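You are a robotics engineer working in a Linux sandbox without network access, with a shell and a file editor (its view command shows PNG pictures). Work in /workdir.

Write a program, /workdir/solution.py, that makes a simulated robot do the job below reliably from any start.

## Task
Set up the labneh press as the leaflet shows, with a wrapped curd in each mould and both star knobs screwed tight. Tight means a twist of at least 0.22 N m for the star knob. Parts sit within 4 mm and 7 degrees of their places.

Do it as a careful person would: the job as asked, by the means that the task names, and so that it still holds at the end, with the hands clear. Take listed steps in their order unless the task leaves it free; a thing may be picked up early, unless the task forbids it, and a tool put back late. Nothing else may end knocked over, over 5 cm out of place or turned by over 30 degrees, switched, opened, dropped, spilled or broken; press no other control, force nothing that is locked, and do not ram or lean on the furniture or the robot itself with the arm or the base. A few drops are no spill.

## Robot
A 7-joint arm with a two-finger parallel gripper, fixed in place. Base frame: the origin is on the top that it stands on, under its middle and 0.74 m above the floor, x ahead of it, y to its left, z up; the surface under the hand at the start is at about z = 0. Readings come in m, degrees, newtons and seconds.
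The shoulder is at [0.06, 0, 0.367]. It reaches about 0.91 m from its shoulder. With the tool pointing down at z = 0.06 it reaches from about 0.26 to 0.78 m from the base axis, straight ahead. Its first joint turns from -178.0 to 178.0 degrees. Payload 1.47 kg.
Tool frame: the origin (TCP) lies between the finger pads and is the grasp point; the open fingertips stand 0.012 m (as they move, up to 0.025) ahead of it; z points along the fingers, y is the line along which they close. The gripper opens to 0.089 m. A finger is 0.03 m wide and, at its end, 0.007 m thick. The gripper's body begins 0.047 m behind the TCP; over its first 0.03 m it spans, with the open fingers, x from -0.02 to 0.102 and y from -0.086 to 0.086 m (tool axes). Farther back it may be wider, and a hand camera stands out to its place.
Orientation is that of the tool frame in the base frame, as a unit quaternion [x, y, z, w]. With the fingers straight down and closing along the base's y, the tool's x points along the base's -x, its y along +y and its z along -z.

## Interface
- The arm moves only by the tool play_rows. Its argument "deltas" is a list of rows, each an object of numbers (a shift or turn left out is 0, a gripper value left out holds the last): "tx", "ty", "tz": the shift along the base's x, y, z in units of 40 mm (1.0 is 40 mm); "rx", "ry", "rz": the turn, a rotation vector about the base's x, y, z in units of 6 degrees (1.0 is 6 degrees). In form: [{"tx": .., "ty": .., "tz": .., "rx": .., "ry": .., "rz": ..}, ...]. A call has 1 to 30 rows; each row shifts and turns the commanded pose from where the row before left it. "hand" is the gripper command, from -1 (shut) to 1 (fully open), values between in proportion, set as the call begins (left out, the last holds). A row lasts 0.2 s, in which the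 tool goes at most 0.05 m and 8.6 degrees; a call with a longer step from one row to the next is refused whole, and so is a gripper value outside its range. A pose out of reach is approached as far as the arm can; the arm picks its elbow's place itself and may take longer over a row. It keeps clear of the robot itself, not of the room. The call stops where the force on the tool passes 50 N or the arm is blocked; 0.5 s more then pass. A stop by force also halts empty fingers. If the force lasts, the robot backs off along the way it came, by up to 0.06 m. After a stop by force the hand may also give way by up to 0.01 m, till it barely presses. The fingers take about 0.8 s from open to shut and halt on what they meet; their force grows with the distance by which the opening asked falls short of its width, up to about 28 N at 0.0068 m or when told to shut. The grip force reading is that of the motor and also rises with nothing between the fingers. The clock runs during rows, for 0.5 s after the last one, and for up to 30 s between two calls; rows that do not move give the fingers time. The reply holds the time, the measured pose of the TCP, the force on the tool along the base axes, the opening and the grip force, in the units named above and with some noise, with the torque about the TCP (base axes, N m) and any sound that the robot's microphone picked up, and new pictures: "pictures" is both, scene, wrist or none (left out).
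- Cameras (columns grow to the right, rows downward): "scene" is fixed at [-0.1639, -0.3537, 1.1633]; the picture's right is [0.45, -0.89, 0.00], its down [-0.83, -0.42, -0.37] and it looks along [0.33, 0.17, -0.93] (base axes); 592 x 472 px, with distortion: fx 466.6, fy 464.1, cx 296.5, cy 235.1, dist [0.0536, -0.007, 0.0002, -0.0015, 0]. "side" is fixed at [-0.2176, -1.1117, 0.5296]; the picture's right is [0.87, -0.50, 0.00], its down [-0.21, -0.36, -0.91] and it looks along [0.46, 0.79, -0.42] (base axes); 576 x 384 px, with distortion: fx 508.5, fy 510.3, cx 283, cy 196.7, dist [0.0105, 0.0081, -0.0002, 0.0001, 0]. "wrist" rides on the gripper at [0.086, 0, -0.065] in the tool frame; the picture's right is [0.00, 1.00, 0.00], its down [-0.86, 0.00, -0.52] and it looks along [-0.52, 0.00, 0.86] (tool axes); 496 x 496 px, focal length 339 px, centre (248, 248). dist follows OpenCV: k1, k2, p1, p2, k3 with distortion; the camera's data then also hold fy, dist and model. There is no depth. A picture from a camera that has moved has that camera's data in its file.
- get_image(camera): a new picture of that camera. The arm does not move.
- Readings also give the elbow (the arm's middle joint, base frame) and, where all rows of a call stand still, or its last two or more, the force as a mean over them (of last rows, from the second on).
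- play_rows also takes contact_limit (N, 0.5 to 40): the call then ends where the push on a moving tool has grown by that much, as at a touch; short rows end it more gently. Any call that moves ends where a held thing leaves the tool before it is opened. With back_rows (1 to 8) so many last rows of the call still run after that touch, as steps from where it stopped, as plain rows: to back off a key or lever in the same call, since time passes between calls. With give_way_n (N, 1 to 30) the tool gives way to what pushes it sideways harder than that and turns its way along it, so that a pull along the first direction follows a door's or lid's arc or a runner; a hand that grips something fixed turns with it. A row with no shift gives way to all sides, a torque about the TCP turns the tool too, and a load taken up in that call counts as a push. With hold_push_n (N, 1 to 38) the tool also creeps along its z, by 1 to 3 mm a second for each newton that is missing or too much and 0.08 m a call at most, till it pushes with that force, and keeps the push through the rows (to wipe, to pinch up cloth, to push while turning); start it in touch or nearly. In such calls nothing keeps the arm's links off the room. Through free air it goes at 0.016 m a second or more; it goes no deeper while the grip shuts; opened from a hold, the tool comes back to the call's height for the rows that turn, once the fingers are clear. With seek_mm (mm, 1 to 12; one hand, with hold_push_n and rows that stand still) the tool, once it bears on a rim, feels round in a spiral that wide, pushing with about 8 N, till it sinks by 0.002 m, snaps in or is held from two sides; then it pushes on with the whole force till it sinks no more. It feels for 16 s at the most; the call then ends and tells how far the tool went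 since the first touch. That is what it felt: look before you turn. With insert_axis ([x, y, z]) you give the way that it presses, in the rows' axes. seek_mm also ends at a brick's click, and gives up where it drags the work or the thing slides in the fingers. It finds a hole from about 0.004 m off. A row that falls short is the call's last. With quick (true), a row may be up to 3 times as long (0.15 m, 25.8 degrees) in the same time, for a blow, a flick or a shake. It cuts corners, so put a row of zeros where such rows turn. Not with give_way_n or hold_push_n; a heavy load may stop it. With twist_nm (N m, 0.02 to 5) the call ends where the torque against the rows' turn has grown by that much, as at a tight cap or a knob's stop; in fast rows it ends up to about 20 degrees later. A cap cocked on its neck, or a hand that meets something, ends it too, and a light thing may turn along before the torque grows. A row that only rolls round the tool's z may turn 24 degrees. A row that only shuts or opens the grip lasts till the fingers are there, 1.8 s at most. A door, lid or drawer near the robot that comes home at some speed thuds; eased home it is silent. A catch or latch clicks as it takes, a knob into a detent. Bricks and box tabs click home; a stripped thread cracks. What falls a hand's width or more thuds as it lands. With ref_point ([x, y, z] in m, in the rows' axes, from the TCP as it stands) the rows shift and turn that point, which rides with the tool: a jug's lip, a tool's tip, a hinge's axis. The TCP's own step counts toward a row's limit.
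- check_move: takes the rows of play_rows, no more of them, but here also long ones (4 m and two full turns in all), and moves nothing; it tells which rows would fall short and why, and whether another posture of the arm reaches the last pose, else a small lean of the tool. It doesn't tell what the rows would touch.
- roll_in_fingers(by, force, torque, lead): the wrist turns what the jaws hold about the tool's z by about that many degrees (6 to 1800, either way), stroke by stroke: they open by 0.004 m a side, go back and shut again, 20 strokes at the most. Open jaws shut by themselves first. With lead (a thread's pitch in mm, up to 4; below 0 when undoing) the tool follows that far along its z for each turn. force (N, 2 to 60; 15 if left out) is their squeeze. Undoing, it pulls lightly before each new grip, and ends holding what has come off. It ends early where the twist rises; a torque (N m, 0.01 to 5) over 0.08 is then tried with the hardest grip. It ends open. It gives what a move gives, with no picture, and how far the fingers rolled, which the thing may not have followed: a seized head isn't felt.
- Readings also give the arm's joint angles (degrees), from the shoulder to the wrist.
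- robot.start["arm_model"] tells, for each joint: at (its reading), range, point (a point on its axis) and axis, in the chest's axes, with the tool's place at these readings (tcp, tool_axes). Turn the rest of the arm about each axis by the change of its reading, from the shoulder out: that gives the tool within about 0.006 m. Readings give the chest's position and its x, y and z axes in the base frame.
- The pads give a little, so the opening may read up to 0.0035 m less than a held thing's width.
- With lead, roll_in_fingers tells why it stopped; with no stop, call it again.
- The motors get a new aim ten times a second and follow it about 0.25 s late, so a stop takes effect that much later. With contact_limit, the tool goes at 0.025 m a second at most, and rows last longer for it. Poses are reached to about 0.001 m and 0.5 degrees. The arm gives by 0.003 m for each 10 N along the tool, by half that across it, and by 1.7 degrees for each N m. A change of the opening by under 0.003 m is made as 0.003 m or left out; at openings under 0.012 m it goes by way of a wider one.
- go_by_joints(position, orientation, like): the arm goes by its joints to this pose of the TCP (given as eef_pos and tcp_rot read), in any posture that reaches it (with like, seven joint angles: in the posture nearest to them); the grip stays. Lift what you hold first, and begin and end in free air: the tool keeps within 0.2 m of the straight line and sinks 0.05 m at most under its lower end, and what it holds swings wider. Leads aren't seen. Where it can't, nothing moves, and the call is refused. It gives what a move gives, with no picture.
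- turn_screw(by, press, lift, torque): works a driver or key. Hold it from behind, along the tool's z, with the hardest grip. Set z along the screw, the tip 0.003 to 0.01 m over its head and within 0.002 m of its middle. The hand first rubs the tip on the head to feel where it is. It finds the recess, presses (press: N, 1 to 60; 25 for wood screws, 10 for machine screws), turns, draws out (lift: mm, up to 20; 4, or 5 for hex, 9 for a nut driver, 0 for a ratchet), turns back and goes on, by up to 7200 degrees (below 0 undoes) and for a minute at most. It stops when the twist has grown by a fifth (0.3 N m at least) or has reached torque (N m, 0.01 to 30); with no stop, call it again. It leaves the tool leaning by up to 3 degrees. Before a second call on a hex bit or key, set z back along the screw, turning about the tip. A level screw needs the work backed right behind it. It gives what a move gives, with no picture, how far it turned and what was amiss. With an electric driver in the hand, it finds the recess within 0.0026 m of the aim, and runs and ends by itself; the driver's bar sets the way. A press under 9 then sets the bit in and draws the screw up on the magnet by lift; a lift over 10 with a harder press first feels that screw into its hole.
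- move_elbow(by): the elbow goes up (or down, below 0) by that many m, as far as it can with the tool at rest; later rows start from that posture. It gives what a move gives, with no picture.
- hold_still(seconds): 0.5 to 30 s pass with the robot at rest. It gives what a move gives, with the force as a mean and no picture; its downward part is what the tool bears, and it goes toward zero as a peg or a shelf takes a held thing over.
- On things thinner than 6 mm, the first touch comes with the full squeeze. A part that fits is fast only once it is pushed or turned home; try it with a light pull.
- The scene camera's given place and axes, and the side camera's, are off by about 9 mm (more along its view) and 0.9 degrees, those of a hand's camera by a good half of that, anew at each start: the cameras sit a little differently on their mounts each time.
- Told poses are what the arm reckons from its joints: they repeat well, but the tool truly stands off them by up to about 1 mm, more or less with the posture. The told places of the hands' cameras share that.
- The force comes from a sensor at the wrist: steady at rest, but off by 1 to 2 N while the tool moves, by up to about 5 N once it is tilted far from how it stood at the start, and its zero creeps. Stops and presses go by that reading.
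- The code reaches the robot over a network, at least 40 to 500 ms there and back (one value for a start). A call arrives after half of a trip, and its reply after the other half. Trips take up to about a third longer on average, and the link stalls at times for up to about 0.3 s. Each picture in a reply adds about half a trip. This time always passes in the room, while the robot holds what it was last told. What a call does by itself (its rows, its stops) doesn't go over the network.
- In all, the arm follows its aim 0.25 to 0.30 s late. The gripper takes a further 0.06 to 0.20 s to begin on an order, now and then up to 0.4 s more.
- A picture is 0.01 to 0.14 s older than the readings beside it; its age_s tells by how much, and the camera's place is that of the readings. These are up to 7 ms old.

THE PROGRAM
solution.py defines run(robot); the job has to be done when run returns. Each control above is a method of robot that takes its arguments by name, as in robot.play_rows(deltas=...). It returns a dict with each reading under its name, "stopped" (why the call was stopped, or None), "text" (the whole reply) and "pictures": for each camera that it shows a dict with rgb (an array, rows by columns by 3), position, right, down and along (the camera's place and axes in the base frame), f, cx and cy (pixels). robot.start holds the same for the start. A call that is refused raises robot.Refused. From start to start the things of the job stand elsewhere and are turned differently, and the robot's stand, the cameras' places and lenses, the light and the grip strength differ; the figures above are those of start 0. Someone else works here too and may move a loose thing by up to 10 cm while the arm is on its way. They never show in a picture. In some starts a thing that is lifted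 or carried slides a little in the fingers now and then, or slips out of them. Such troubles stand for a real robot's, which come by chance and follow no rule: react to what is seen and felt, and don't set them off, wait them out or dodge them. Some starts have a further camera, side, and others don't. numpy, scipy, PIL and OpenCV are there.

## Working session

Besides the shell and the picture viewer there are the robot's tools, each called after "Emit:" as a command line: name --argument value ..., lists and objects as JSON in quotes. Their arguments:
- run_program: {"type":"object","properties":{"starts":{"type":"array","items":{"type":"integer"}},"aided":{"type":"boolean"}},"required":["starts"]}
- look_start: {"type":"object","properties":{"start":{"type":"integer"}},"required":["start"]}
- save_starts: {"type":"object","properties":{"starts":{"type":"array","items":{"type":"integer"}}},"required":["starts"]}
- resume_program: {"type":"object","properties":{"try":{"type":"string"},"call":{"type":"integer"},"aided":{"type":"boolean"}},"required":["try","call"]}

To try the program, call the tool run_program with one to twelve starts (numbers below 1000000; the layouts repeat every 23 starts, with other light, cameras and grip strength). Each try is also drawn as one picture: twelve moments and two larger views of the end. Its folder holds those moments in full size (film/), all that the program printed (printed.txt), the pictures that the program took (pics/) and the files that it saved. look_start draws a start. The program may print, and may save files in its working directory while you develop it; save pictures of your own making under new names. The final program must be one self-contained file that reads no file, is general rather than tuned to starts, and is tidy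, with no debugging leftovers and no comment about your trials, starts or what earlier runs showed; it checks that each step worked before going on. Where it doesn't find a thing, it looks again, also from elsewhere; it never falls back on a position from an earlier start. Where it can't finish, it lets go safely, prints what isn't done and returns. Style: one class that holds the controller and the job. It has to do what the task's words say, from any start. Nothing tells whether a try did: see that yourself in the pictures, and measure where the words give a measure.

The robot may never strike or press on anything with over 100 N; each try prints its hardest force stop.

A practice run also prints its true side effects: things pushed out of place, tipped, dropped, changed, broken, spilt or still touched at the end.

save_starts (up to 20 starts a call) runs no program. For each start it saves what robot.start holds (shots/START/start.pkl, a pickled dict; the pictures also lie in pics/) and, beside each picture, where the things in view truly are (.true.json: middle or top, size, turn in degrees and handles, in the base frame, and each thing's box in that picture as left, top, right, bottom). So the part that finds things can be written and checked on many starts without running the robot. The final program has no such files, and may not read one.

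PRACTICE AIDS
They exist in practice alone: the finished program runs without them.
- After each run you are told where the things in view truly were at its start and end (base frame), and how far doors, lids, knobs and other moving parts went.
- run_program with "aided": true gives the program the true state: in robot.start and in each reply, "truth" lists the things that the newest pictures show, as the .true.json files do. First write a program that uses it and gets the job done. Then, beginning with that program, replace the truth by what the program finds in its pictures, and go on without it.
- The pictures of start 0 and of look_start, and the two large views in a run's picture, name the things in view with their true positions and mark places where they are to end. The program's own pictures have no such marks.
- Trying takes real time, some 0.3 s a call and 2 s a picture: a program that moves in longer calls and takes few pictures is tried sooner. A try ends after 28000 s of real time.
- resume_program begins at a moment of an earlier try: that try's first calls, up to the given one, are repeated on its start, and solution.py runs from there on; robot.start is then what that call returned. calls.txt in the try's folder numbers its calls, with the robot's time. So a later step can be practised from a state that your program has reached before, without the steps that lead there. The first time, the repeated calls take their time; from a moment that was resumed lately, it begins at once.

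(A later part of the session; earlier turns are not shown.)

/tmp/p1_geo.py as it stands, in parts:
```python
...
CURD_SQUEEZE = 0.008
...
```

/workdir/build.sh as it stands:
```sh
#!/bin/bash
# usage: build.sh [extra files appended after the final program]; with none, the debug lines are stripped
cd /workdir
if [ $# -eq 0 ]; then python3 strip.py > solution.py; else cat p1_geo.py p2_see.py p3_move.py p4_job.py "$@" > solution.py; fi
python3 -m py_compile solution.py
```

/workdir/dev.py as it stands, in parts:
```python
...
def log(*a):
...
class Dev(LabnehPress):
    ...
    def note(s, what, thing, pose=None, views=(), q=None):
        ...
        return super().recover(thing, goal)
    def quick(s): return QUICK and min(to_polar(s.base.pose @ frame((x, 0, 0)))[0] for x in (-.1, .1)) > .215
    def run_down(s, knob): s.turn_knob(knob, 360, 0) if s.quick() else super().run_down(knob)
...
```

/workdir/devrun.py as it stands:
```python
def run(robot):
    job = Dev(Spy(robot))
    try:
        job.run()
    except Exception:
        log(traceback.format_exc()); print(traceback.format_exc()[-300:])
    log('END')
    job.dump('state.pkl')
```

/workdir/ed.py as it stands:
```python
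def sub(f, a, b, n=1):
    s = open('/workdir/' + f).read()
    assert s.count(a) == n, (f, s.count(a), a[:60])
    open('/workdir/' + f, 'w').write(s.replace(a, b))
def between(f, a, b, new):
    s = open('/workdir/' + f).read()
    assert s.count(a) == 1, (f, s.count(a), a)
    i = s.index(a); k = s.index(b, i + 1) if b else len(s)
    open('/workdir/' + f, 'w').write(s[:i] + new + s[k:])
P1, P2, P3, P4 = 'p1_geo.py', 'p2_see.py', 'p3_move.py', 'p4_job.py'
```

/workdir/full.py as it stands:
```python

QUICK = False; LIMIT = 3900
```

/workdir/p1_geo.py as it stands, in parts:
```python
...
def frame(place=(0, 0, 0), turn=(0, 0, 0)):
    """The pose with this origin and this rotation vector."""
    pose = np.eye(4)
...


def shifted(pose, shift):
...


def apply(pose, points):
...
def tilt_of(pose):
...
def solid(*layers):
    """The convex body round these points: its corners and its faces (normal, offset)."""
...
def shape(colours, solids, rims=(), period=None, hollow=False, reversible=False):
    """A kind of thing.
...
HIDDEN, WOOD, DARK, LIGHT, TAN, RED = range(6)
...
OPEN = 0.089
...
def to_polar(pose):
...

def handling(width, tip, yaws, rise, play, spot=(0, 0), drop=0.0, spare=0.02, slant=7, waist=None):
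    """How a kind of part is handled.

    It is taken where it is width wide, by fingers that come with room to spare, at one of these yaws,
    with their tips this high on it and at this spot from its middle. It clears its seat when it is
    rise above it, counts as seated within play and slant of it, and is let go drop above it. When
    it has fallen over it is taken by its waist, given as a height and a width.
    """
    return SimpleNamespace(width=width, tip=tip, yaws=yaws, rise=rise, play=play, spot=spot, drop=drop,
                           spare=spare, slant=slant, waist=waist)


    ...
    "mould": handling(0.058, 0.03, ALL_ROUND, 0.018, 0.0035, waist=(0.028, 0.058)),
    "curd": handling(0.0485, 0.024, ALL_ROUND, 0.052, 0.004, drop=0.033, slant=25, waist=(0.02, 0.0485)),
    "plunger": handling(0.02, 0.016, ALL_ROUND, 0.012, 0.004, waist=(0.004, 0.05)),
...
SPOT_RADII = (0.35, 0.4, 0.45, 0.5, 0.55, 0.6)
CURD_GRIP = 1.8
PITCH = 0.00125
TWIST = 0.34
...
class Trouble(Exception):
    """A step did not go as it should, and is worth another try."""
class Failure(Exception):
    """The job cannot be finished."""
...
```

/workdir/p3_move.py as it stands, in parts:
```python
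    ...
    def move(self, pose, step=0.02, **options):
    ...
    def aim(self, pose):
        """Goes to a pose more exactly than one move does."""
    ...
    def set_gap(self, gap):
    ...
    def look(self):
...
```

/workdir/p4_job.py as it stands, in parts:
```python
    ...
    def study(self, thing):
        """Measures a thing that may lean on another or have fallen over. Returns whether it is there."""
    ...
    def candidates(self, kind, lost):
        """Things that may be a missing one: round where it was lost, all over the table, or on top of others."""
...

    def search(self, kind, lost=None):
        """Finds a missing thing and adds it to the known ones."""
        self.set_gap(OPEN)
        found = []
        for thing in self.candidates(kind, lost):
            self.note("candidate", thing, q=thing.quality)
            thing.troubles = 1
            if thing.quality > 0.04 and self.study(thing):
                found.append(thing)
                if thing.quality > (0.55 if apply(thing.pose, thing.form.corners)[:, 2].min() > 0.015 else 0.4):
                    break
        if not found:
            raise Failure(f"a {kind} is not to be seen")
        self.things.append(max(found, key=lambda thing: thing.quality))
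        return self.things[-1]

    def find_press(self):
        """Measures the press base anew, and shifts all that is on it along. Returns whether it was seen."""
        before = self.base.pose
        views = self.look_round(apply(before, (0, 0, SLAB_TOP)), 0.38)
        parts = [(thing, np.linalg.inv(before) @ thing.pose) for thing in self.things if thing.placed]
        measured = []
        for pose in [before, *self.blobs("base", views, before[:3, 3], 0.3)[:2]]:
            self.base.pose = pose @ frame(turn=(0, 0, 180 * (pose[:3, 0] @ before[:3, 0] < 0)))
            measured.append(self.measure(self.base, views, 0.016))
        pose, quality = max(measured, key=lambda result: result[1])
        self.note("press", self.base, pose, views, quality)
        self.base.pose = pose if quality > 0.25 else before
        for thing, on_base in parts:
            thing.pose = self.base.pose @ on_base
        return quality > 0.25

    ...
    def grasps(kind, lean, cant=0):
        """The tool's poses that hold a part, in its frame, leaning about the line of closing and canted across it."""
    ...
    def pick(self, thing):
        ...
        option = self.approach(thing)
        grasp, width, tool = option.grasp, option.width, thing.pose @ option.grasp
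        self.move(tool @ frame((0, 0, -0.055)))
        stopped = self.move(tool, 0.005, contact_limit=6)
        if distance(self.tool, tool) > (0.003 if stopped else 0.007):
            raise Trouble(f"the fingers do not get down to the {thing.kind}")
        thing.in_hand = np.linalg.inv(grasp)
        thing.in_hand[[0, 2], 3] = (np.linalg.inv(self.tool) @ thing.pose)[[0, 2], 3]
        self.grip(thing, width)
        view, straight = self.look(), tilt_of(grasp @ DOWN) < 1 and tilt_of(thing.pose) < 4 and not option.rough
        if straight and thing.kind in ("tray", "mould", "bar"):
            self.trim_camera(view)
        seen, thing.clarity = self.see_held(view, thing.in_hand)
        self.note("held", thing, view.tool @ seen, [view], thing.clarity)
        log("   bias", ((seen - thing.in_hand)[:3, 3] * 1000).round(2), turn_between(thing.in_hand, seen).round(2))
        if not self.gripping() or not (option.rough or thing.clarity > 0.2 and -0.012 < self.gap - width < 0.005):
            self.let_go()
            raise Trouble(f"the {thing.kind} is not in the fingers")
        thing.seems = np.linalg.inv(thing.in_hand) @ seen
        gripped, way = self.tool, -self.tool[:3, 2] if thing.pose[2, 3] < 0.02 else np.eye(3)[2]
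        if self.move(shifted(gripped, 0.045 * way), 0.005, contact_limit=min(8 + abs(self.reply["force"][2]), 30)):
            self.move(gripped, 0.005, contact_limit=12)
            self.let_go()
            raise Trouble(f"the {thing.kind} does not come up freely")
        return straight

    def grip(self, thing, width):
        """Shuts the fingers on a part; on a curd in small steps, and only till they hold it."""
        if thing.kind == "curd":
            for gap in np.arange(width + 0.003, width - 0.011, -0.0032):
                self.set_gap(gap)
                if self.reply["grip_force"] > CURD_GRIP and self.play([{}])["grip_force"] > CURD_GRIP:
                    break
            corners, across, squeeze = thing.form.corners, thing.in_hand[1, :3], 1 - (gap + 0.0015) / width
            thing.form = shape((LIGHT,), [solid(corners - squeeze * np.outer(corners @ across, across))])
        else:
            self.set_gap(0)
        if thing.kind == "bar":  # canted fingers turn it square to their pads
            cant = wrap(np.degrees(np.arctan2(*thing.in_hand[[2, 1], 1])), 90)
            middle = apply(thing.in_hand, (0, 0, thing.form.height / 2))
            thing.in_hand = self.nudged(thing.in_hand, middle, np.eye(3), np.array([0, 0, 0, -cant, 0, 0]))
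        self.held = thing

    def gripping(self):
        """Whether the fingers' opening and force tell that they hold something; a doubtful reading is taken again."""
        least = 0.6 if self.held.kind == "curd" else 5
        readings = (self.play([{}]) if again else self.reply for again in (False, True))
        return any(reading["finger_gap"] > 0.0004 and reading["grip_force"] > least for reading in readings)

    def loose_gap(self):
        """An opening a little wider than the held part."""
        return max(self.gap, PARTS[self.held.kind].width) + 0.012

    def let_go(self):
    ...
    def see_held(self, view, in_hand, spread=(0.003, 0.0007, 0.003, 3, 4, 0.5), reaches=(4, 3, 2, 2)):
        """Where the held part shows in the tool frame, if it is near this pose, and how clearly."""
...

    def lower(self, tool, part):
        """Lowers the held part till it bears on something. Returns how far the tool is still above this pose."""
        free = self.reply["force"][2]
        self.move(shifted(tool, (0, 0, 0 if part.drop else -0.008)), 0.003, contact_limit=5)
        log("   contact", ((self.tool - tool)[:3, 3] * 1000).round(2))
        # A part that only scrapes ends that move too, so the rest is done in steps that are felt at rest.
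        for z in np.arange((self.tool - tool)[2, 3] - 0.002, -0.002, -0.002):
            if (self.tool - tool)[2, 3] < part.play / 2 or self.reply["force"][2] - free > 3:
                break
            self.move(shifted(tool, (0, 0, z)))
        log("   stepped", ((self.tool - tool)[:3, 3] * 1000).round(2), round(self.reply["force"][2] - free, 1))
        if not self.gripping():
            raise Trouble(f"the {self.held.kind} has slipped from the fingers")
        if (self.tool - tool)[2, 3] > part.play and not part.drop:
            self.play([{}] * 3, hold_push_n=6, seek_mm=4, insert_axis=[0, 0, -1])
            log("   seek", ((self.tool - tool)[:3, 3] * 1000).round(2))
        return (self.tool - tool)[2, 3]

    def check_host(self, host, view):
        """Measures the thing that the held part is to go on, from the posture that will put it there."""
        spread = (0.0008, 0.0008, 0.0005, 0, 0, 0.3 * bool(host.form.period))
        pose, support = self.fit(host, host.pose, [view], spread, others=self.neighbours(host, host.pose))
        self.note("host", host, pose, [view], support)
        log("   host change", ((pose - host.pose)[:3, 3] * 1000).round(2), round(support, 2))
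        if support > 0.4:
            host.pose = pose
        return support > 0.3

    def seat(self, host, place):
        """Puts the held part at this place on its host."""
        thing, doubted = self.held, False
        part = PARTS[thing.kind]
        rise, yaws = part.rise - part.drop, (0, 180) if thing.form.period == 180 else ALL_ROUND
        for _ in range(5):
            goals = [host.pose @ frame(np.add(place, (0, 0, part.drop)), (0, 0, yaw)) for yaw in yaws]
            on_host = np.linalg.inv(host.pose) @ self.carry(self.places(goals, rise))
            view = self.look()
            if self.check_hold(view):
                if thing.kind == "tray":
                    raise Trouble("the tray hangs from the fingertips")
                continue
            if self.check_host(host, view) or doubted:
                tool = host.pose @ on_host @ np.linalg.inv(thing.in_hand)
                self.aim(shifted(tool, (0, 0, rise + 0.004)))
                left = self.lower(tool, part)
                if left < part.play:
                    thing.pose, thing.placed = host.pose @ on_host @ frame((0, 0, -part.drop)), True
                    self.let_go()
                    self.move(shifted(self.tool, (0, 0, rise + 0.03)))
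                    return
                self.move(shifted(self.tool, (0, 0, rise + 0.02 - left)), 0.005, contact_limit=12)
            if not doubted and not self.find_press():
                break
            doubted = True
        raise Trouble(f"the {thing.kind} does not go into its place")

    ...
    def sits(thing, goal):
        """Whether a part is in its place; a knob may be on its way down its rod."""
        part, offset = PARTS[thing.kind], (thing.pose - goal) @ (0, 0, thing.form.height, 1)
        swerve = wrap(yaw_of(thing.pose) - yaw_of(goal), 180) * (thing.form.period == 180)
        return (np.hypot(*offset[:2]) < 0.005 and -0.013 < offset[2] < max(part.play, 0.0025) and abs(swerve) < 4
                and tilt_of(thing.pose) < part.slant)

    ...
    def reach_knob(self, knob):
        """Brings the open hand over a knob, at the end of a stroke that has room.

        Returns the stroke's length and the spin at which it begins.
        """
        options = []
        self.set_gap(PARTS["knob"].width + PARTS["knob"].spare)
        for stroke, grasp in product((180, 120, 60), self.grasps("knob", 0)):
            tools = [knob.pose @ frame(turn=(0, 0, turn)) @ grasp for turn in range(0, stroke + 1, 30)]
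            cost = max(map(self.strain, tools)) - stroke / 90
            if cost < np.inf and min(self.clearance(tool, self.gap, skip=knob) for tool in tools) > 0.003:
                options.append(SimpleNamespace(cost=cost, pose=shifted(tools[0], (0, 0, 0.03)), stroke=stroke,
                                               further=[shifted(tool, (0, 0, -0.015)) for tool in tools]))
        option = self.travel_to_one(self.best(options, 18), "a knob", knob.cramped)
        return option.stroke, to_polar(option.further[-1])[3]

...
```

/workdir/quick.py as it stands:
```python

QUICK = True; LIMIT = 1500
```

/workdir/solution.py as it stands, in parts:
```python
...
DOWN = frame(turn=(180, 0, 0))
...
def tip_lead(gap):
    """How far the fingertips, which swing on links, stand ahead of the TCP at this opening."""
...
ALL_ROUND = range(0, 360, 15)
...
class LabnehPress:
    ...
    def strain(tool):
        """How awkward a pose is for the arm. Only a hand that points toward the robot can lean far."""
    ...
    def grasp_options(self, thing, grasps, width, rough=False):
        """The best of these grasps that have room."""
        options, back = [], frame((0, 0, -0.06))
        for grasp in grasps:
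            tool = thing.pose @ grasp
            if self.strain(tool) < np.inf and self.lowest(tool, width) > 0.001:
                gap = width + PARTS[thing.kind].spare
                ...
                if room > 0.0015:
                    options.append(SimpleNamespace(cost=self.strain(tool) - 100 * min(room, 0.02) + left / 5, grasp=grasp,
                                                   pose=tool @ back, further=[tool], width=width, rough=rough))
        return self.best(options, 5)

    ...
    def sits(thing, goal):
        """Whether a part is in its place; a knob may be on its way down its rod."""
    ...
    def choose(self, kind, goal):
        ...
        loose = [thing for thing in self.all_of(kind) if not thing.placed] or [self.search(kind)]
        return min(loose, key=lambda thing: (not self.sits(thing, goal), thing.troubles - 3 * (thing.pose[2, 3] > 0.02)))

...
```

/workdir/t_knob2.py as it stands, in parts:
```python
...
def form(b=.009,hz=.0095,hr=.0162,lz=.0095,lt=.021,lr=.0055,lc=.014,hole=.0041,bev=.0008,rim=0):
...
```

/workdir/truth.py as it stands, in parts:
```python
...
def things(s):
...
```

```bash
cd /workdir && mkdir -p old/c9 && cp p1_geo.py p2_see.py p3_move.py p4_job.py old/c9/ && cat > e1.py <<'EOF'
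from ed import *
between(P4, '    def grip(self, thing, width):', '        if thing.kind == "bar":  # canted', '''    def grip(self, thing):
        """Shuts the fingers on a part; on a curd in small steps, and only just enough to hold it."""
        if thing.kind == "curd":
            corners, across = thing.form.corners, thing.in_hand[1, :3]
            gap = np.ptp(corners @ across) - CURD_SQUEEZE
            for step in (2, 1, 0):
                self.set_gap(gap + step * LEAST_STEP)
            for _ in range(4):  # the fingers may chatter on it for a moment
                if not self.play([{}] * 2)["stopped"] and abs(self.gap - gap) < 0.0015:
                    break
            thing.form = shape((LIGHT,), [solid(corners - 0.04 * np.outer(corners @ across, across))])
        else:
            self.set_gap(0)
''')
sub(P4, 'self.grip(thing, width)', 'self.grip(thing)')
between(P4, '    def gripping(self):', '    def loose_gap', '''    def gripping(self):
        """Whether the fingers hold something. A curd is held so lightly that it may take a look to tell."""
        thing = self.held
        if thing.kind == "curd":
            return self.reply["grip_force"] > 0.6 or self.see_held(self.look(), thing.in_hand @ thing.seems)[1] > 0.55
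        return self.gap > 0.0004 and self.reply["grip_force"] > 5

''')
sub(P4, '''        if not self.gripping() or not (option.rough or thing.clarity > 0.2 and -0.012 < self.gap - width < 0.005):
            self.let_go()
            raise Trouble(f"the {thing.kind} is not in the fingers")
        thing.seems = np.linalg.inv(thing.in_hand) @ seen
''', '''        thing.seems = np.linalg.inv(thing.in_hand) @ seen
        if not self.gripping() or not (option.rough or thing.clarity > 0.2 and -0.012 < self.gap - width < 0.005):
            self.let_go()
            raise Trouble(f"the {thing.kind} is not in the fingers")
''')
sub(P1, 'CURD_GRIP = 1.8\n', 'CURD_SQUEEZE = 0.0033\nLEAST_STEP = 0.0032\n')
# tolerance of a seated part
sub(P1, 'spare=0.02, slant=7, waist=None):', 'spare=0.02, stray=0.005, slant=7, waist=None):')
sub(P1, '''rise above it, counts as seated within play and slant of it, and is let go drop above it. When
    it has fallen over it is taken by its waist, given as a height and a width.''', '''rise above it, and is let go drop above it. It counts as seated up to play too high, stray to the
    side and slant askew. When it has fallen over it is taken by its waist, given as a height and a width.''')
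sub(P1, 'spare=spare, slant=slant, waist=waist)', 'spare=spare, stray=stray, slant=slant, waist=waist)')
sub(P1, 'drop=0.033, slant=25,', 'drop=0.033, stray=0.009, slant=25,')
sub(P4, '''        return (np.hypot(*offset[:2]) < 0.005 and -0.013 < offset[2] < max(part.play, 0.0025) and abs(swerve) < 4
                and tilt_of(thing.pose) < part.slant)''', '''        return (np.hypot(*offset[:2]) < part.stray and -0.013 < offset[2] < max(part.play, 0.0025)
                and abs(swerve) < 4 and tilt_of(thing.pose) < part.slant)''')
# search
between(P4, '    def search(self, kind, lost=None):', '    def find_press', '''    def search(self, kind, lost=None):
        """Finds a missing thing and adds it to the known ones. One on top of others has to show more clearly."""
        self.set_gap(OPEN)
        found = []
        for thing in self.candidates(kind, lost):
            self.note("candidate", thing, q=thing.quality)
            thing.troubles = 1
            if thing.quality > 0.04 and self.study(thing):
                found.append(thing)
                thing.quality -= 0.15 * (apply(thing.pose, thing.form.corners)[:, 2].min() > 0.015)
                if thing.quality > 0.4:
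                    break
        if not found:
            raise Failure(f"a {kind} is not to be seen")
        self.things.append(max(found, key=lambda thing: thing.quality))
        return self.things[-1]

''')
between(P4, '    def lower(self, tool, part):', '    def check_host', '''    def lower(self, tool, part):
        """Lowers the held part till it bears on something. Returns whether the tool has then reached this pose."""
        def left():
            return (self.tool - tool)[2, 3]

        free, play = self.reply["force"][2], part.play
        self.move(shifted(tool, (0, 0, 0 if part.drop else -0.008)), 0.003, contact_limit=5)
        log("   contact", ((self.tool - tool)[:3, 3] * 1000).round(2))
        # A part that only scrapes ends that move too, so the rest is done in steps that are felt at rest.
        for z in np.arange(left() - 0.002, -0.002, -0.002):
            if left() < play / 2 or self.reply["force"][2] - free > 3:
                break
            self.move(shifted(tool, (0, 0, z)))
        log("   stepped", ((self.tool - tool)[:3, 3] * 1000).round(2), round(self.reply["force"][2] - free, 1))
        if not self.gripping():
            raise Trouble(f"the {self.held.kind} has slipped from the fingers")
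        if left() > play and not part.drop:
            stopped = self.play([{}] * 3, hold_push_n=6, seek_mm=4, insert_axis=[0, 0, -1])["stopped"]
            log("   seek", ((self.tool - tool)[:3, 3] * 1000).round(2))
            if "sank" in (stopped or ""):
                play = max(play, 0.003)
        return -part.rise - 0.002 < left() < play

''')
between(P4, '            if self.check_host(host, view) or doubted:', '        raise Trouble(f"the {thing.kind} does not go into its place")', '''            if self.check_host(host, view) or doubted:
                tool = host.pose @ on_host @ np.linalg.inv(thing.in_hand)
                self.aim(shifted(tool, (0, 0, rise + 0.004)))
                # A part that does not come off again with a light pull is on its rod or in its seat as well.
                if self.lower(tool, part) or self.move(shifted(tool, (0, 0, rise + 0.012)), 0.002, contact_limit=9):
                    thing.pose, thing.placed = host.pose @ on_host @ frame((0, 0, -part.drop)), True
                    self.let_go()
                    self.move(shifted(self.tool, (0, 0, rise + 0.03)))
                    return
            if not self.find_press():
                break
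            doubted = True
''')
sub(P4, '''        for stroke, grasp in product((180, 120, 60), self.grasps("knob", 0)):''', '''        strokes = (180, 120, 60) if to_polar(knob.pose)[0] > 0.245 else (120, 60)  # long ones swing a folded arm
        for stroke, grasp in product(strokes, self.grasps("knob", 0)):''')
EOF
python3 e1.py && grep -n "def seat" -A32 p4_job.py
```

```text
412:    def seat(self, host, place):
413-        """Puts the held part at this place on its host."""
414-        thing, doubted = self.held, False
415-        part = PARTS[thing.kind]
416-        rise, yaws = part.rise - part.drop, (0, 180) if thing.form.period == 180 else ALL_ROUND
417-        for _ in range(5):
418-            goals = [host.pose @ frame(np.add(place, (0, 0, part.drop)), (0, 0, yaw)) for yaw in yaws]
419-            on_host = np.linalg.inv(host.pose) @ self.carry(self.places(goals, rise))
420-            view = self.look()
421-            if self.check_hold(view):
422-                if thing.kind == "tray":
423-                    raise Trouble("the tray hangs from the fingertips")
424-                continue
425-            if self.check_host(host, view) or doubted:
426-                tool = host.pose @ on_host @ np.linalg.inv(thing.in_hand)
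427-                self.aim(shifted(tool, (0, 0, rise + 0.004)))
428-                # A part that does not come off again with a light pull is on its rod or in its seat as well.
429-                if self.lower(tool, part) or self.move(shifted(tool, (0, 0, rise + 0.012)), 0.002, contact_limit=9):
430-                    thing.pose, thing.placed = host.pose @ on_host @ frame((0, 0, -part.drop)), True
431-                    self.let_go()
432-                    self.move(shifted(self.tool, (0, 0, rise + 0.03)))
433-                    return
434-            if not self.find_press():
435-                break
436-            doubted = True
437-        raise Trouble(f"the {thing.kind} does not go into its place")
438-
439-    @staticmethod
440-    def sits(thing, goal):
441-        """Whether a part is in its place; a knob may be on its way down its rod."""
442-        part, offset = PARTS[thing.kind], (thing.pose - goal) @ (0, 0, thing.form.height, 1)
443-        swerve = wrap(yaw_of(thing.pose) - yaw_of(goal), 180) * (thing.form.period == 180)
444-        return (np.hypot(*offset[:2]) < part.stray and -0.013 < offset[2] < max(part.play, 0.0025)
```

```bash
cd /workdir && cat > e2.py <<'EOF'
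from ed import *
sub(P4, '''                # A part that does not come off again with a light pull is on its rod or in its seat as well.
                if self.lower(tool, part) or self.move(shifted(tool, (0, 0, rise + 0.012)), 0.002, contact_limit=9):
''', '''                seated = self.lower(tool, part)
                if not seated:
                    stuck = self.move(shifted(tool, (0, 0, rise + 0.02)), 0.0025, contact_limit=12)
                    seated = stuck and thing.kind == "knob"  # it has taken hold of its thread
                if seated:
''')
EOF
python3 e2.py && ./build.sh && awk 'length>120{print FILENAME": "FNR": "length}' solution.py && cat strip.py && wc -l solution.py
```

```text
solution.py: 1097: 121
solution.py: 1100: 121
solution.py: 1101: 124
solution.py: 1123: 122
solution.py: 1510: 121
import re
s=''.join(open(f'/workdir/{f}.py').read() for f in ('p1_geo','p2_see','p3_move','p4_job'))
s=re.sub(r'        for thing in self.things:\n +self.note\("found".*\n','',s)
s=re.sub(r'except Trouble as trouble:\n +log\("TROUBLE", trouble\)\n( +firm)',r'except Trouble:\n\1',s)
s=re.sub(r'^ +(log|self\.note)\(.*\n','',s,flags=re.M)
print(s,end='')
1572 solution.py
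```

```bash
cd /workdir && cat > e3.py <<'EOF'
from ed import *
between(P4, '    @staticmethod\n    def rough_grasps', '    @staticmethod\n    def righting', '''    @staticmethod
    def rough_grasps(thing):
        """The tool's poses straight down round a small part however it lies, in its frame, and their width."""
        corners, width = apply(thing.pose, thing.form.corners), 2 * thing.form.radius
        low, middle = corners.min(0), (corners.min(0) + corners.max(0)) / 2
        heights = (0.7 * low[2] + 0.3 * middle[2], middle[2])
        tools = [frame((*middle[:2], z), (0, 0, yaw)) @ DOWN @ frame((x, 0, -tip_lead(width)))
                 for z, yaw, x in product(heights, ALL_ROUND, (-0.008, 0, 0.008))]
        return [np.linalg.inv(thing.pose) @ tool for tool in tools], width

''')
sub(P4, '''                    options.append(SimpleNamespace(cost=self.strain(tool) - 100 * min(room, 0.02) + left / 5, grasp=grasp,
                                                   pose=tool @ back, further=[tool], width=width, rough=rough))''',
'''                    options.append(SimpleNamespace(cost=self.strain(tool) - 100 * min(room, 0.02) + left / 5,
                                                   pose=tool @ back, further=[tool], grasp=grasp, width=width,
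                                                   rough=rough))''')
sub(P4, '''        return min(loose, key=lambda thing: (not self.sits(thing, goal), thing.troubles - 3 * (thing.pose[2, 3] > 0.02)))''',
'''        return min(loose, key=lambda one: (not self.sits(one, goal), one.troubles - 3 * (one.pose[2, 3] > 0.02)))''')
EOF
python3 e3.py && ./build.sh && awk 'length>120{print FILENAME": "FNR": "length}' solution.py; python3 -m pyflakes solution.py 2>/dev/null; ./build.sh full.py dev.py devrun.py
```

```text
(no output)
```

```bash
cd /workdir && sed -i 's/for x in (-.1, .1)) > .215/for x in (-.1, .1)) > .245/' dev.py && printf '\nQUICK = True; LIMIT = 3000\n' > quick.py && ./build.sh quick.py dev.py devrun.py
```

```text
(no output)
```

Emit:
run_program --starts '[163,177,162,171,173,182,164,165,166,169,174,179]' --aided true

```text
start 163: the program ran to its end; ended at 1525 s after 727 calls; force stops 0; side effects: none; picture: runs/034_start163/film.png
truly, at the start (base frame, m): press base middle [0.126, -0.252, 0.072], turned -43.0 degrees; whey tray middle [0.444, -0.229, 0.01], turned 172.0 degrees; press bar middle [0.35, 0.325, 0.009], turned 64.0 degrees; cheese mould middle [0.157, 0.265, 0.028], turned -116.0 degrees; wrapped curd middle [0.289, -0.533, 0.02], turned -95.0 degrees; wooden plunger middle [0.317, -0.013, 0.017], turned 165.0 degrees; thrust collar middle [0.182, -0.456, 0.005], turned -60.0 degrees; cheese mould middle [0.411, -0.081, 0.028], turned -36.0 degrees; wrapped curd middle [0.433, -0.514, 0.02], turned -179.0 degrees; wooden plunger middle [0.401, 0.102, 0.017], turned -55.0 degrees; thrust collar middle [0.425, -0.401, 0.005], turned -83.0 degrees; star knob middle [0.435, -0.62, 0.011], turned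 -114.0 degrees; star knob middle [0.256, -0.455, 0.011], turned -152.0 degrees; press leaflet middle [0.559, 0.27, 0.133], turned -91.0 degrees
truly, at the end (base frame, m): press base middle [0.126, -0.252, 0.072], turned -43.0 degrees; whey tray middle [0.127, -0.252, 0.034], turned 137.0 degrees; press bar middle [0.127, -0.252, 0.115], turned -43.0 degrees; cheese mould middle [0.155, -0.279, 0.056], turned 81.0 degrees; wrapped curd middle [0.101, -0.226, 0.052], turned -108.0 degrees; wooden plunger middle [0.1, -0.226, 0.089], turned 91.0 degrees; thrust collar middle [0.2, -0.32, 0.129], turned -55.0 degrees; cheese mould middle [0.1, -0.226, 0.056], turned -80.0 degrees; wrapped curd middle [0.154, -0.279, 0.052], turned 167.0 degrees; wooden plunger middle [0.155, -0.28, 0.089], turned 172.0 degrees; thrust collar middle [0.054, -0.183, 0.129], turned -171.0 degrees; star knob middle [0.199, -0.32, 0.145], turned -58.0 degrees; star knob middle [0.053, -0.184, 0.145], turned 66.0 degrees; slate board middle [0.35, -0.415, 0.004], turned -90.0 degrees

start 177: the program ran to its end; ended at 2136 s after 1189 calls; force stops 0; side effects: none; picture: runs/034_start177/film.png
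truly, at the start (base frame, m): press base middle [0.107, -0.191, 0.072], turned 2.0 degrees; whey tray middle [0.263, -0.009, 0.01], turned 179.0 degrees; press bar middle [0.309, 0.263, 0.009], turned -90.0 degrees; cheese mould middle [0.22, 0.506, 0.028], turned 167.0 degrees; wrapped curd middle [0.358, -0.469, 0.02], turned 44.0 degrees; wooden plunger middle [0.477, -0.083, 0.017], turned 51.0 degrees; thrust collar middle [0.382, -0.169, 0.005], turned 56.0 degrees; cheese mould middle [0.093, 0.262, 0.028], turned -95.0 degrees; wrapped curd middle [0.239, -0.307, 0.02], turned -16.0 degrees; wooden plunger middle [0.389, 0.134, 0.017], turned 142.0 degrees; thrust collar middle [0.241, -0.41, 0.005], turned -19.0 degrees; star knob middle [0.454, -0.194, 0.011], turned 37.0 degrees; star knob middle [0.499, -0.324, 0.011], turned -95.0 degrees; press leaflet middle [0.569, 0.364, 0.133], turned -92.0 degrees; slate board middle [0.35, -0.315, 0.004], turned -90.0 degrees
truly, at the end (base frame, m): press base middle [0.107, -0.191, 0.072], turned 2.0 degrees; whey tray middle [0.107, -0.192, 0.034], turned 1.0 degrees; press bar middle [0.309, 0.263, 0.009], turned -90.0 degrees; cheese mould middle [0.069, -0.193, 0.056], turned -42.0 degrees; wrapped curd middle [0.076, -0.446, 0.024], turned 180.0 degrees; wooden plunger middle [0.477, -0.083, 0.017], turned 51.0 degrees; thrust collar middle [0.382, -0.169, 0.005], turned 56.0 degrees; cheese mould middle [0.145, -0.191, 0.056], turned 130.0 degrees; wrapped curd middle [0.143, -0.191, 0.053], turned -15.0 degrees; wooden plunger middle [0.389, 0.134, 0.017], turned 142.0 degrees; thrust collar middle [0.264, -0.41, 0.005], turned -10.0 degrees; star knob middle [0.454, -0.194, 0.011], turned 37.0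 degrees; star knob middle [0.499, -0.324, 0.011], turned -95.0 degrees; slate board middle [0.35, -0.315, 0.004], turned -90.0 degrees
Stopped because the curd has slipped from the fingers. Not done: curd, plunger, bar, collar, knob, tightening the knobs

start 162: the program ran to its end; ended at 2113 s after 963 calls; force stops 0; side effects: none; picture: runs/034_start162/film.png
truly, at the start (base frame, m): press base middle [0.187, -0.199, 0.072], turned -96.0 degrees; whey tray middle [0.214, 0.09, 0.01], turned -93.0 degrees; press bar middle [0.302, 0.269, 0.009], turned -91.0 degrees; cheese mould middle [0.201, 0.423, 0.028], turned -165.0 degrees; wrapped curd middle [0.336, -0.022, 0.02], turned -67.0 degrees; wooden plunger middle [0.309, 0.079, 0.017], turned -163.0 degrees; thrust collar middle [0.3, -0.178, 0.005], turned 166.0 degrees; cheese mould middle [0.401, 0.145, 0.028], turned -26.0 degrees; wrapped curd middle [0.333, -0.44, 0.026], turned -129.0 degrees; wooden plunger middle [0.454, -0.004, 0.017], turned -169.0 degrees; thrust collar middle [0.389, -0.132, 0.005], turned -56.0 degrees; star knob middle [0.22, -0.552, 0.011], turned 32.0 degrees; star knob middle [0.091, -0.461, 0.011], turned -10.0 degrees; press leaflet middle [0.565, 0.362, 0.133], turned -92.0 degrees
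truly, at the end (base frame, m): press base middle [0.187, -0.199, 0.072], turned -96.0 degrees; whey tray middle [0.187, -0.199, 0.034], turned 84.0 degrees; press bar middle [0.187, -0.2, 0.115], turned 84.0 degrees; cheese mould middle [0.19, -0.161, 0.056], turned 71.0 degrees; wrapped curd middle [0.189, -0.162, 0.052], turned -119.0 degrees; wooden plunger middle [0.184, -0.236, 0.089], turned 116.0 degrees; thrust collar middle [0.176, -0.299, 0.129], turned 130.0 degrees; cheese mould middle [0.183, -0.236, 0.056], turned -123.0 degrees; wrapped curd middle [0.185, -0.235, 0.052], turned -137.0 degrees; wooden plunger middle [0.191, -0.162, 0.089], turned 140.0 degrees; thrust collar middle [0.198, -0.1, 0.129], turned -105.0 degrees; star knob middle [0.198, -0.1, 0.145], turned -94.0 degrees; star knob middle [0.176, -0.298, 0.145], turned 154.0 degrees; slate board middle [0.36, -0.354, 0.004], turned -84.0 degrees
lf.robot.play_rows(deltas=rows, **options))
                      ~~~~~~~~~~~~~~~~~~~~^^^^^^^^^^^^^^^^^^^^^^^^
  File "solution.py", line 1617, in g
    if time.time() - T0 > LIMIT: raise RuntimeError('time cap')
                                 ^^^^^^^^^^^^^^^^^^^^^^^^^^^^^^
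RuntimeError: time cap

start 171: the program ran to its end; ended at 1439 s after 665 calls; force stops 0; side effects: none; picture: runs/034_start171/film.png
truly, at the start (base frame, m): press base middle [0.115, -0.225, 0.072], turned 13.0 degrees; whey tray middle [0.24, -0.013, 0.01], turned -128.0 degrees; press bar middle [0.187, 0.225, 0.009], turned -177.0 degrees; cheese mould middle [0.163, 0.347, 0.028], turned 135.0 degrees; wrapped curd middle [0.491, -0.462, 0.02], turned 168.0 degrees; wooden plunger middle [0.345, 0.132, 0.017], turned -56.0 degrees; thrust collar middle [0.326, -0.427, 0.005], turned -162.0 degrees; cheese mould middle [0.378, 0.453, 0.028], turned 41.0 degrees; wrapped curd middle [0.463, -0.109, 0.02], turned -168.0 degrees; wooden plunger middle [0.4, 0.317, 0.017], turned 62.0 degrees; thrust collar middle [0.358, -0.181, 0.005], turned 92.0 degrees; star knob middle [0.142, -0.38, 0.011], turned 83.0 degrees; star knob middle [0.259, -0.468, 0.011], turned -101.0 degrees; slate board middle [0.35, -0.315, 0.004], turned -90.0 degrees
truly, at the end (base frame, m): press base middle [0.115, -0.225, 0.072], turned 13.0 degrees; whey tray middle [0.115, -0.225, 0.034], turned -167.0 degrees; press bar middle [0.115, -0.225, 0.115], turned -167.0 degrees; cheese mould middle [0.078, -0.235, 0.056], turned -62.0 degrees; wrapped curd middle [0.154, -0.215, 0.052], turned 170.0 degrees; wooden plunger middle [0.078, -0.235, 0.089], turned -177.0 degrees; thrust collar middle [0.017, -0.247, 0.129], turned -180.0 degrees; cheese mould middle [0.152, -0.216, 0.056], turned -137.0 degrees; wrapped curd middle [0.077, -0.235, 0.052], turned 101.0 degrees; wooden plunger middle [0.152, -0.216, 0.089], turned -38.0 degrees;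 thrust collar middle [0.212, -0.202, 0.129], turned 75.0 degrees; star knob middle [0.018, -0.248, 0.152], turned 43.0 degrees; star knob middle [0.212, -0.201, 0.151], turned -77.0 degrees; slate board middle [0.35, -0.315, 0.004], turned -90.0 degrees

start 173: the program ran to its end; ended at 1089 s after 563 calls; force stops 0; side effects: none; picture: runs/034_start173/film.png
truly, at the start (base frame, m): press base middle [0.088, -0.424, 0.072], turned 114.0 degrees; whey tray middle [0.324, -0.296, 0.01], turned 160.0 degrees; press bar middle [0.203, -0.017, 0.009], turned -82.0 degrees; cheese mould middle [0.339, 0.346, 0.028], turned -126.0 degrees; wrapped curd middle [0.246, -0.436, 0.028], turned 16.0 degrees; wooden plunger middle [0.423, -0.065, 0.017], turned 94.0 degrees; thrust collar middle [0.308, -0.663, 0.005], turned -169.0 degrees; cheese mould middle [0.219, 0.166, 0.028], turned 85.0 degrees; wrapped curd middle [0.359, -0.547, 0.024], turned -85.0 degrees; wooden plunger middle [0.388, 0.127, 0.017], turned 153.0 degrees; thrust collar middle [0.508, -0.569, 0.005], turned 66.0 degrees; star knob middle [0.251, -0.682, 0.011], turned 180.0 degrees; star knob middle [0.415, -0.43, 0.011], turned -138.0 degrees; press leaflet middle [0.565, 0.198, 0.133], turned -89.0 degrees
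truly, at the end (base frame, m): press base middle [0.088, -0.424, 0.072], turned 114.0 degrees; whey tray middle [0.088, -0.423, 0.034], turned 114.0 degrees; press bar middle [0.087, -0.424, 0.115], turned -66.0 degrees; cheese mould middle [0.102, -0.458, 0.056], turned 77.0 degrees; wrapped curd middle [0.073, -0.39, 0.052], turned -4.0 degrees; wooden plunger middle [0.103, -0.458, 0.089], turned 28.0 degrees; thrust collar middle [0.047, -0.333, 0.129], turned 96.0 degrees; cheese mould middle [0.073, -0.389, 0.056], turned -26.0 degrees; wrapped curd middle [0.102, -0.458, 0.052], turned -106.0 degrees; wooden plunger middle [0.073, -0.388, 0.089], turned 67.0 degrees; thrust collar middle [0.129, -0.515, 0.129], turned 30.0 degrees; star knob middle [0.047, -0.332, 0.151], turned -176.0 degrees; star knob middle [0.128, -0.515, 0.152], turned -171.0 degrees; slate board middle [0.287, -0.501, 0.004], turned -79.0 degrees

start 182: the program ran to its end; ended at 1063 s after 583 calls; force stops 0; side effects: none; picture: runs/034_start182/film.png
truly, at the start (base frame, m): press base middle [0.075, -0.336, 0.072], turned -3.0 degrees; whey tray middle [0.381, -0.329, 0.01], turned 0.0 degrees; press bar middle [0.305, 0.076, 0.009], turned -86.0 degrees; cheese mould middle [0.305, 0.278, 0.028], turned -53.0 degrees; wrapped curd middle [0.229, -0.166, 0.02], turned -170.0 degrees; wooden plunger middle [0.335, -0.098, 0.017], turned -25.0 degrees; thrust collar middle [0.457, -0.601, 0.005], turned 132.0 degrees; cheese mould middle [0.167, 0.009, 0.028], turned -81.0 degrees; wrapped curd middle [0.335, -0.733, 0.02], turned 13.0 degrees; wooden plunger middle [0.406, 0.164, 0.017], turned 93.0 degrees; thrust collar middle [0.247,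 -0.455, 0.005], turned 95.0 degrees; star knob middle [0.411, -0.737, 0.011], turned 97.0 degrees; star knob middle [0.091, -0.532, 0.011], turned 122.0 degrees
truly, at the end (base frame, m): press base middle [0.075, -0.337, 0.072], turned -3.0 degrees; whey tray middle [0.075, -0.337, 0.034], turned -4.0 degrees; press bar middle [0.076, -0.337, 0.115], turned 177.0 degrees; cheese mould middle [0.038, -0.335, 0.056], turned -146.0 degrees; wrapped curd middle [0.038, -0.336, 0.052], turned 143.0 degrees; wooden plunger middle [0.113, -0.34, 0.089], turned -89.0 degrees; thrust collar middle [0.175, -0.343, 0.129], turned 115.0 degrees; cheese mould middle [0.114, -0.34, 0.056], turned -129.0 degrees; wrapped curd middle [0.115, -0.339, 0.052], turned 23.0 degrees; wooden plunger middle [0.038, -0.336, 0.089], turned -45.0 degrees; thrust collar middle [-0.024, -0.331, 0.129], turned 60.0 degrees; star knob middle [0.175, -0.342, 0.151], turned 72.0 degrees; star knob middle [-0.025, -0.331, 0.152], turned 102.0 degrees; slate board middle [0.35, -0.515, 0.004], turned -90.0 degrees

start 164: the program ran to its end; ended at 1661 s after 776 calls; force stops 0; side effects: none; picture: runs/034_start164/film.png
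truly, at the start (base frame, m): press base middle [0.231, 0.098, 0.072], turned -68.0 degrees; whey tray middle [0.509, 0.025, 0.01], turned -56.0 degrees; press bar middle [0.618, 0.433, 0.009], turned 38.0 degrees; cheese mould middle [0.756, 0.311, 0.028], turned -26.0 degrees; wrapped curd middle [0.419, -0.282, 0.02], turned -102.0 degrees; wooden plunger middle [0.584, 0.216, 0.017], turned -45.0 degrees; thrust collar middle [0.412, -0.18, 0.005], turned -128.0 degrees; cheese mould middle [0.477, 0.23, 0.028], turned 115.0 degrees; wrapped curd middle [0.242, -0.236, 0.025], turned 47.0 degrees; wooden plunger middle [0.702, 0.179, 0.017], turned -56.0 degrees; thrust collar middle [0.357, -0.249, 0.005], turned -72.0 degrees; star knob middle [0.45, -0.104, 0.011], turned 26.0 degrees; star knob middle [0.007, -0.194, 0.011], turned -91.0 degrees
truly, at the end (base frame, m): press base middle [0.23, 0.098, 0.072], turned -68.0 degrees; whey tray middle [0.23, 0.099, 0.034], turned 112.0 degrees; press bar middle [0.23, 0.097, 0.115], turned 113.0 degrees; cheese mould middle [0.216, 0.134, 0.056], turned -3.0 degrees; wrapped curd middle [0.216, 0.133, 0.052], turned -3.0 degrees; wooden plunger middle [0.216, 0.133, 0.089], turned -22.0 degrees; thrust collar middle [0.268, 0.005, 0.129], turned -92.0 degrees; cheese mould middle [0.245, 0.064, 0.056], turned 153.0 degrees; wrapped curd middle [0.245, 0.064, 0.052], turned 88.0 degrees; wooden plunger middle [0.245, 0.064, 0.089], turned -48.0 degrees; thrust collar middle [0.192, 0.19, 0.129], turned 27.0 degrees; star knob middle [0.192, 0.19, 0.145], turned -40.0 degrees; star knob middle [0.268, 0.005, 0.145], turned 136.0 degrees; slate board middle [0.213, -0.178, 0.004], turned -126.0 degrees

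start 165: the program ran to its end; ended at 1072 s after 564 calls; force stops 0; side effects: none; picture: runs/034_start165/film.png
truly, at the start (base frame, m): press base middle [0.134, -0.311, 0.072], turned 159.0 degrees; whey tray middle [0.517, -0.147, 0.01], turned 13.0 degrees; press bar middle [0.3, 0.186, 0.009], turned -89.0 degrees; cheese mould middle [0.163, 0.351, 0.028], turned -13.0 degrees; wrapped curd middle [0.367, -0.207, 0.02], turned 91.0 degrees; wooden plunger middle [0.204, -0.145, 0.017], turned 103.0 degrees; thrust collar middle [0.311, -0.549, 0.005], turned 150.0 degrees; cheese mould middle [0.214, 0.085, 0.028], turned -18.0 degrees; wrapped curd middle [0.343, -0.475, 0.028], turned -121.0 degrees; wooden plunger middle [0.322, -0.013, 0.017], turned 96.0 degrees; thrust collar middle [0.54, -0.415, 0.005], turned 148.0 degrees; star knob middle [0.448, -0.329, 0.011], turned -25.0 degrees; star knob middle [0.214, -0.632, 0.011], turned 18.0 degrees; slate board middle [0.356, -0.408, 0.004], turned -83.0 degrees
truly, at the end (base frame, m): press base middle [0.134, -0.311, 0.072], turned 159.0 degrees; whey tray middle [0.134, -0.311, 0.034], turned -21.0 degrees; press bar middle [0.135, -0.311, 0.115], turned 160.0 degrees; cheese mould middle [0.099, -0.298, 0.056], turned -152.0 degrees; wrapped curd middle [0.168, -0.325, 0.052], turned 6.0 degrees; wooden plunger middle [0.1, -0.298, 0.089], turned 67.0 degrees; thrust collar middle [0.228, -0.346, 0.129], turned 143.0 degrees; cheese mould middle [0.169, -0.325, 0.056], turned -100.0 degrees; wrapped curd middle [0.1, -0.299, 0.052], turned -140.0 degrees; wooden plunger middle [0.17, -0.325, 0.089], turned 58.0 degrees; thrust collar middle [0.041, -0.275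, 0.129], turned 99.0 degrees; star knob middle [0.228, -0.346, 0.152], turned -36.0 degrees; star knob middle [0.041, -0.275, 0.151], turned -6.0 degrees; slate board middle [0.356, -0.408, 0.004], turned -83.0 degrees

start 166: the program ran to its end; ended at 1161 s after 655 calls; force stops 0; side effects: none; picture: runs/034_start166/film.png
truly, at the start (base frame, m): press base middle [0.066, -0.285, 0.072], turned 172.0 degrees; whey tray middle [0.336, -0.103, 0.01], turned 156.0 degrees; press bar middle [0.253, 0.12, 0.009], turned -92.0 degrees; cheese mould middle [0.183, 0.339, 0.028], turned -79.0 degrees; wrapped curd middle [0.154, -0.62, 0.02], turned -92.0 degrees; wooden plunger middle [0.467, -0.34, 0.017], turned 43.0 degrees; thrust collar middle [0.248, -0.616, 0.005], turned -88.0 degrees; cheese mould middle [0.179, 0.055, 0.028], turned 113.0 degrees; wrapped curd middle [0.423, -0.478, 0.02], turned 131.0 degrees; wooden plunger middle [0.35, 0.153, 0.017], turned 0.0 degrees; thrust collar middle [0.135, -0.427, 0.005], turned 34.0 degrees; star knob middle [0.293, -0.316, 0.011], turned -131.0 degrees; star knob middle [0.038, -0.521, 0.011], turned 136.0 degrees; slate board middle [0.3, -0.465, 0.004], turned -90.0 degrees
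truly, at the end (base frame, m): press base middle [0.066, -0.285, 0.072], turned 172.0 degrees; whey tray middle [0.066, -0.285, 0.034], turned 172.0 degrees; press bar middle [0.067, -0.285, 0.115], turned 172.0 degrees; cheese mould middle [0.103, -0.291, 0.056], turned 159.0 degrees; wrapped curd middle [0.029, -0.278, 0.052], turned -83.0 degrees; wooden plunger middle [0.103, -0.291, 0.089], turned -1.0 degrees; thrust collar middle [-0.033, -0.271, 0.129], turned -126.0 degrees; cheese mould middle [0.029, -0.28, 0.056], turned 75.0 degrees; wrapped curd middle [0.103, -0.291, 0.052], turned 124.0 degrees; wooden plunger middle [0.029, -0.28, 0.089], turned -128.0 degrees; thrust collar middle [0.165, -0.298, 0.129], turned 40.0 degrees; star knob middle [-0.033, -0.271, 0.151], turned 157.0 degrees; star knob middle [0.165, -0.298, 0.152], turned 150.0 degrees

start 169: the program ran to its end; ended at 915 s after 480 calls; force stops 0; side effects: none; picture: runs/034_start169/film.png
truly, at the start (base frame, m): press base middle [0.171, -0.251, 0.072], turned 2.0 degrees; whey tray middle [0.398, -0.093, 0.01], turned -89.0 degrees; press bar middle [0.313, 0.108, 0.009], turned -88.0 degrees; cheese mould middle [0.224, 0.374, 0.028], turned 134.0 degrees; wrapped curd middle [0.329, -0.578, 0.02], turned -27.0 degrees; wooden plunger middle [0.26, -0.116, 0.017], turned 68.0 degrees; thrust collar middle [0.105, -0.55, 0.005], turned 146.0 degrees; cheese mould middle [0.171, 0.245, 0.028], turned -125.0 degrees; wrapped curd middle [0.35, -0.24, 0.02], turned -8.0 degrees; wooden plunger middle [0.209, 0.082, 0.017], turned -72.0 degrees; thrust collar middle [0.464, -0.449, 0.005], turned -71.0 degrees; star knob middle [0.179, -0.456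, 0.011], turned 111.0 degrees; star knob middle [0.266, -0.395, 0.011], turned -11.0 degrees; slate board middle [0.35, -0.415, 0.004], turned -90.0 degrees
truly, at the end (base frame, m): press base middle [0.171, -0.251, 0.072], turned 2.0 degrees; whey tray middle [0.171, -0.251, 0.034], turned 2.0 degrees; press bar middle [0.171, -0.251, 0.115], turned -178.0 degrees; cheese mould middle [0.134, -0.253, 0.056], turned 45.0 degrees; wrapped curd middle [0.135, -0.254, 0.052], turned -25.0 degrees; wooden plunger middle [0.21, -0.25, 0.089], turned 42.0 degrees; thrust collar middle [0.271, -0.248, 0.129], turned -169.0 degrees; cheese mould middle [0.21, -0.25, 0.056], turned 165.0 degrees; wrapped curd middle [0.212, -0.249, 0.052], turned -39.0 degrees; wooden plunger middle [0.135, -0.253, 0.089], turned 94.0 degrees; thrust collar middle [0.071, -0.253, 0.129], turned -98.0 degrees; star knob middle [0.071, -0.253, 0.152], turned 121.0 degrees; star knob middle [0.271, -0.248, 0.151], turned -85.0 degrees; slate board middle [0.35, -0.415, 0.004], turned -90.0 degrees

start 174: the program ran to its end; ended at 1733 s after 731 calls; force stops 0; side effects: none; picture: runs/034_start174/film.png
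truly, at the start (base frame, m): press base middle [0.151, -0.272, 0.072], turned -28.0 degrees; whey tray middle [0.481, -0.159, 0.01], turned 176.0 degrees; press bar middle [0.216, 0.185, 0.009], turned -68.0 degrees; cheese mould middle [0.253, 0.373, 0.028], turned 124.0 degrees; wrapped curd middle [0.321, -0.519, 0.02], turned 54.0 degrees; wooden plunger middle [0.335, -0.05, 0.017], turned -34.0 degrees; thrust collar middle [0.385, -0.606, 0.005], turned -7.0 degrees; cheese mould middle [0.363, 0.088, 0.028], turned -109.0 degrees; wrapped curd middle [0.446, -0.386, 0.028], turned -47.0 degrees; wooden plunger middle [0.452, -0.018, 0.017], turned 171.0 degrees; thrust collar middle [0.325, -0.399, 0.005], turned -132.0 degrees; star knob middle [0.322, -0.653, 0.011], turned -58.0 degrees; star knob middle [0.097, -0.531, 0.011], turned -41.0 degrees; slate board middle [0.433, -0.313, 0.004], turned -67.0 degrees
truly, at the end (base frame, m): press base middle [0.15, -0.273, 0.072], turned -27.0 degrees; whey tray middle [0.15, -0.273, 0.034], turned 153.0 degrees; press bar middle [0.149, -0.273, 0.115], turned -28.0 degrees; cheese mould middle [0.117, -0.255, 0.056], turned -8.0 degrees; wrapped curd middle [0.119, -0.255, 0.052], turned 40.0 degrees; wooden plunger middle [0.183, -0.291, 0.089], turned -91.0 degrees; cheese mould middle [0.184, -0.291, 0.056], turned 164.0 degrees; wooden plunger middle [0.117, -0.256, 0.089], turned 98.0 degrees; thrust collar middle [0.061, -0.227, 0.129], turned -161.0 degrees; star knob middle [0.238, -0.319, 0.145], turned 75.0 degrees; star knob middle [0.061, -0.227, 0.145], turned 144.0 degrees; slate board middle [0.433, -0.313, 0.004], turned -67.0 degrees

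start 179: the program ran to its end; ended at 760 s after 405 calls; force stops 0; side effects: none; picture: runs/034_start179/film.png
truly, at the start (base frame, m): press base middle [0.102, -0.393, 0.072], turned 73.0 degrees; whey tray middle [0.315, -0.162, 0.01], turned 117.0 degrees; press bar middle [0.299, 0.088, 0.009], turned -93.0 degrees; cheese mould middle [0.382, 0.137, 0.028], turned -130.0 degrees; wrapped curd middle [0.247, -0.491, 0.02], turned 166.0 degrees; wooden plunger middle [0.486, -0.145, 0.017], turned -81.0 degrees; thrust collar middle [0.268, -0.419, 0.005], turned -131.0 degrees; cheese mould middle [0.223, 0.147, 0.028], turned -97.0 degrees; wrapped curd middle [0.256, -0.318, 0.02], turned -68.0 degrees; wooden plunger middle [0.156, 0.249, 0.017], turned -91.0 degrees; thrust collar middle [0.234, -0.755, 0.005], turned 27.0 degrees; star knob middle [0.221, -0.618, 0.011], turned -170.0 degrees; star knob middle [0.392, -0.708, 0.011], turned 29.0 degrees; press leaflet middle [0.55, 0.146, 0.133], turned -87.0 degrees
truly, at the end (base frame, m): press base middle [0.102, -0.393, 0.072], turned 73.0 degrees; whey tray middle [0.102, -0.394, 0.034], turned 73.0 degrees; press bar middle [0.102, -0.393, 0.115], turned 73.0 degrees; cheese mould middle [0.091, -0.431, 0.056], turned 138.0 degrees; wrapped curd middle [0.091, -0.431, 0.052], turned 148.0 degrees; wooden plunger middle [0.091, -0.43, 0.089], turned 172.0 degrees; thrust collar middle [0.073, -0.489, 0.129], turned -164.0 degrees; cheese mould middle [0.114, -0.358, 0.056], turned 140.0 degrees; wrapped curd middle [0.114, -0.358, 0.052], turned -86.0 degrees; wooden plunger middle [0.113, -0.358, 0.089], turned 133.0 degrees; thrust collar middle [0.132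, -0.298, 0.129], turned 26.0 degrees; star knob middle [0.073, -0.489, 0.152], turned 178.0 degrees; star knob middle [0.132, -0.298, 0.151], turned 13.0 degrees; slate board middle [0.35, -0.515, 0.004], turned -90.0 degrees
```

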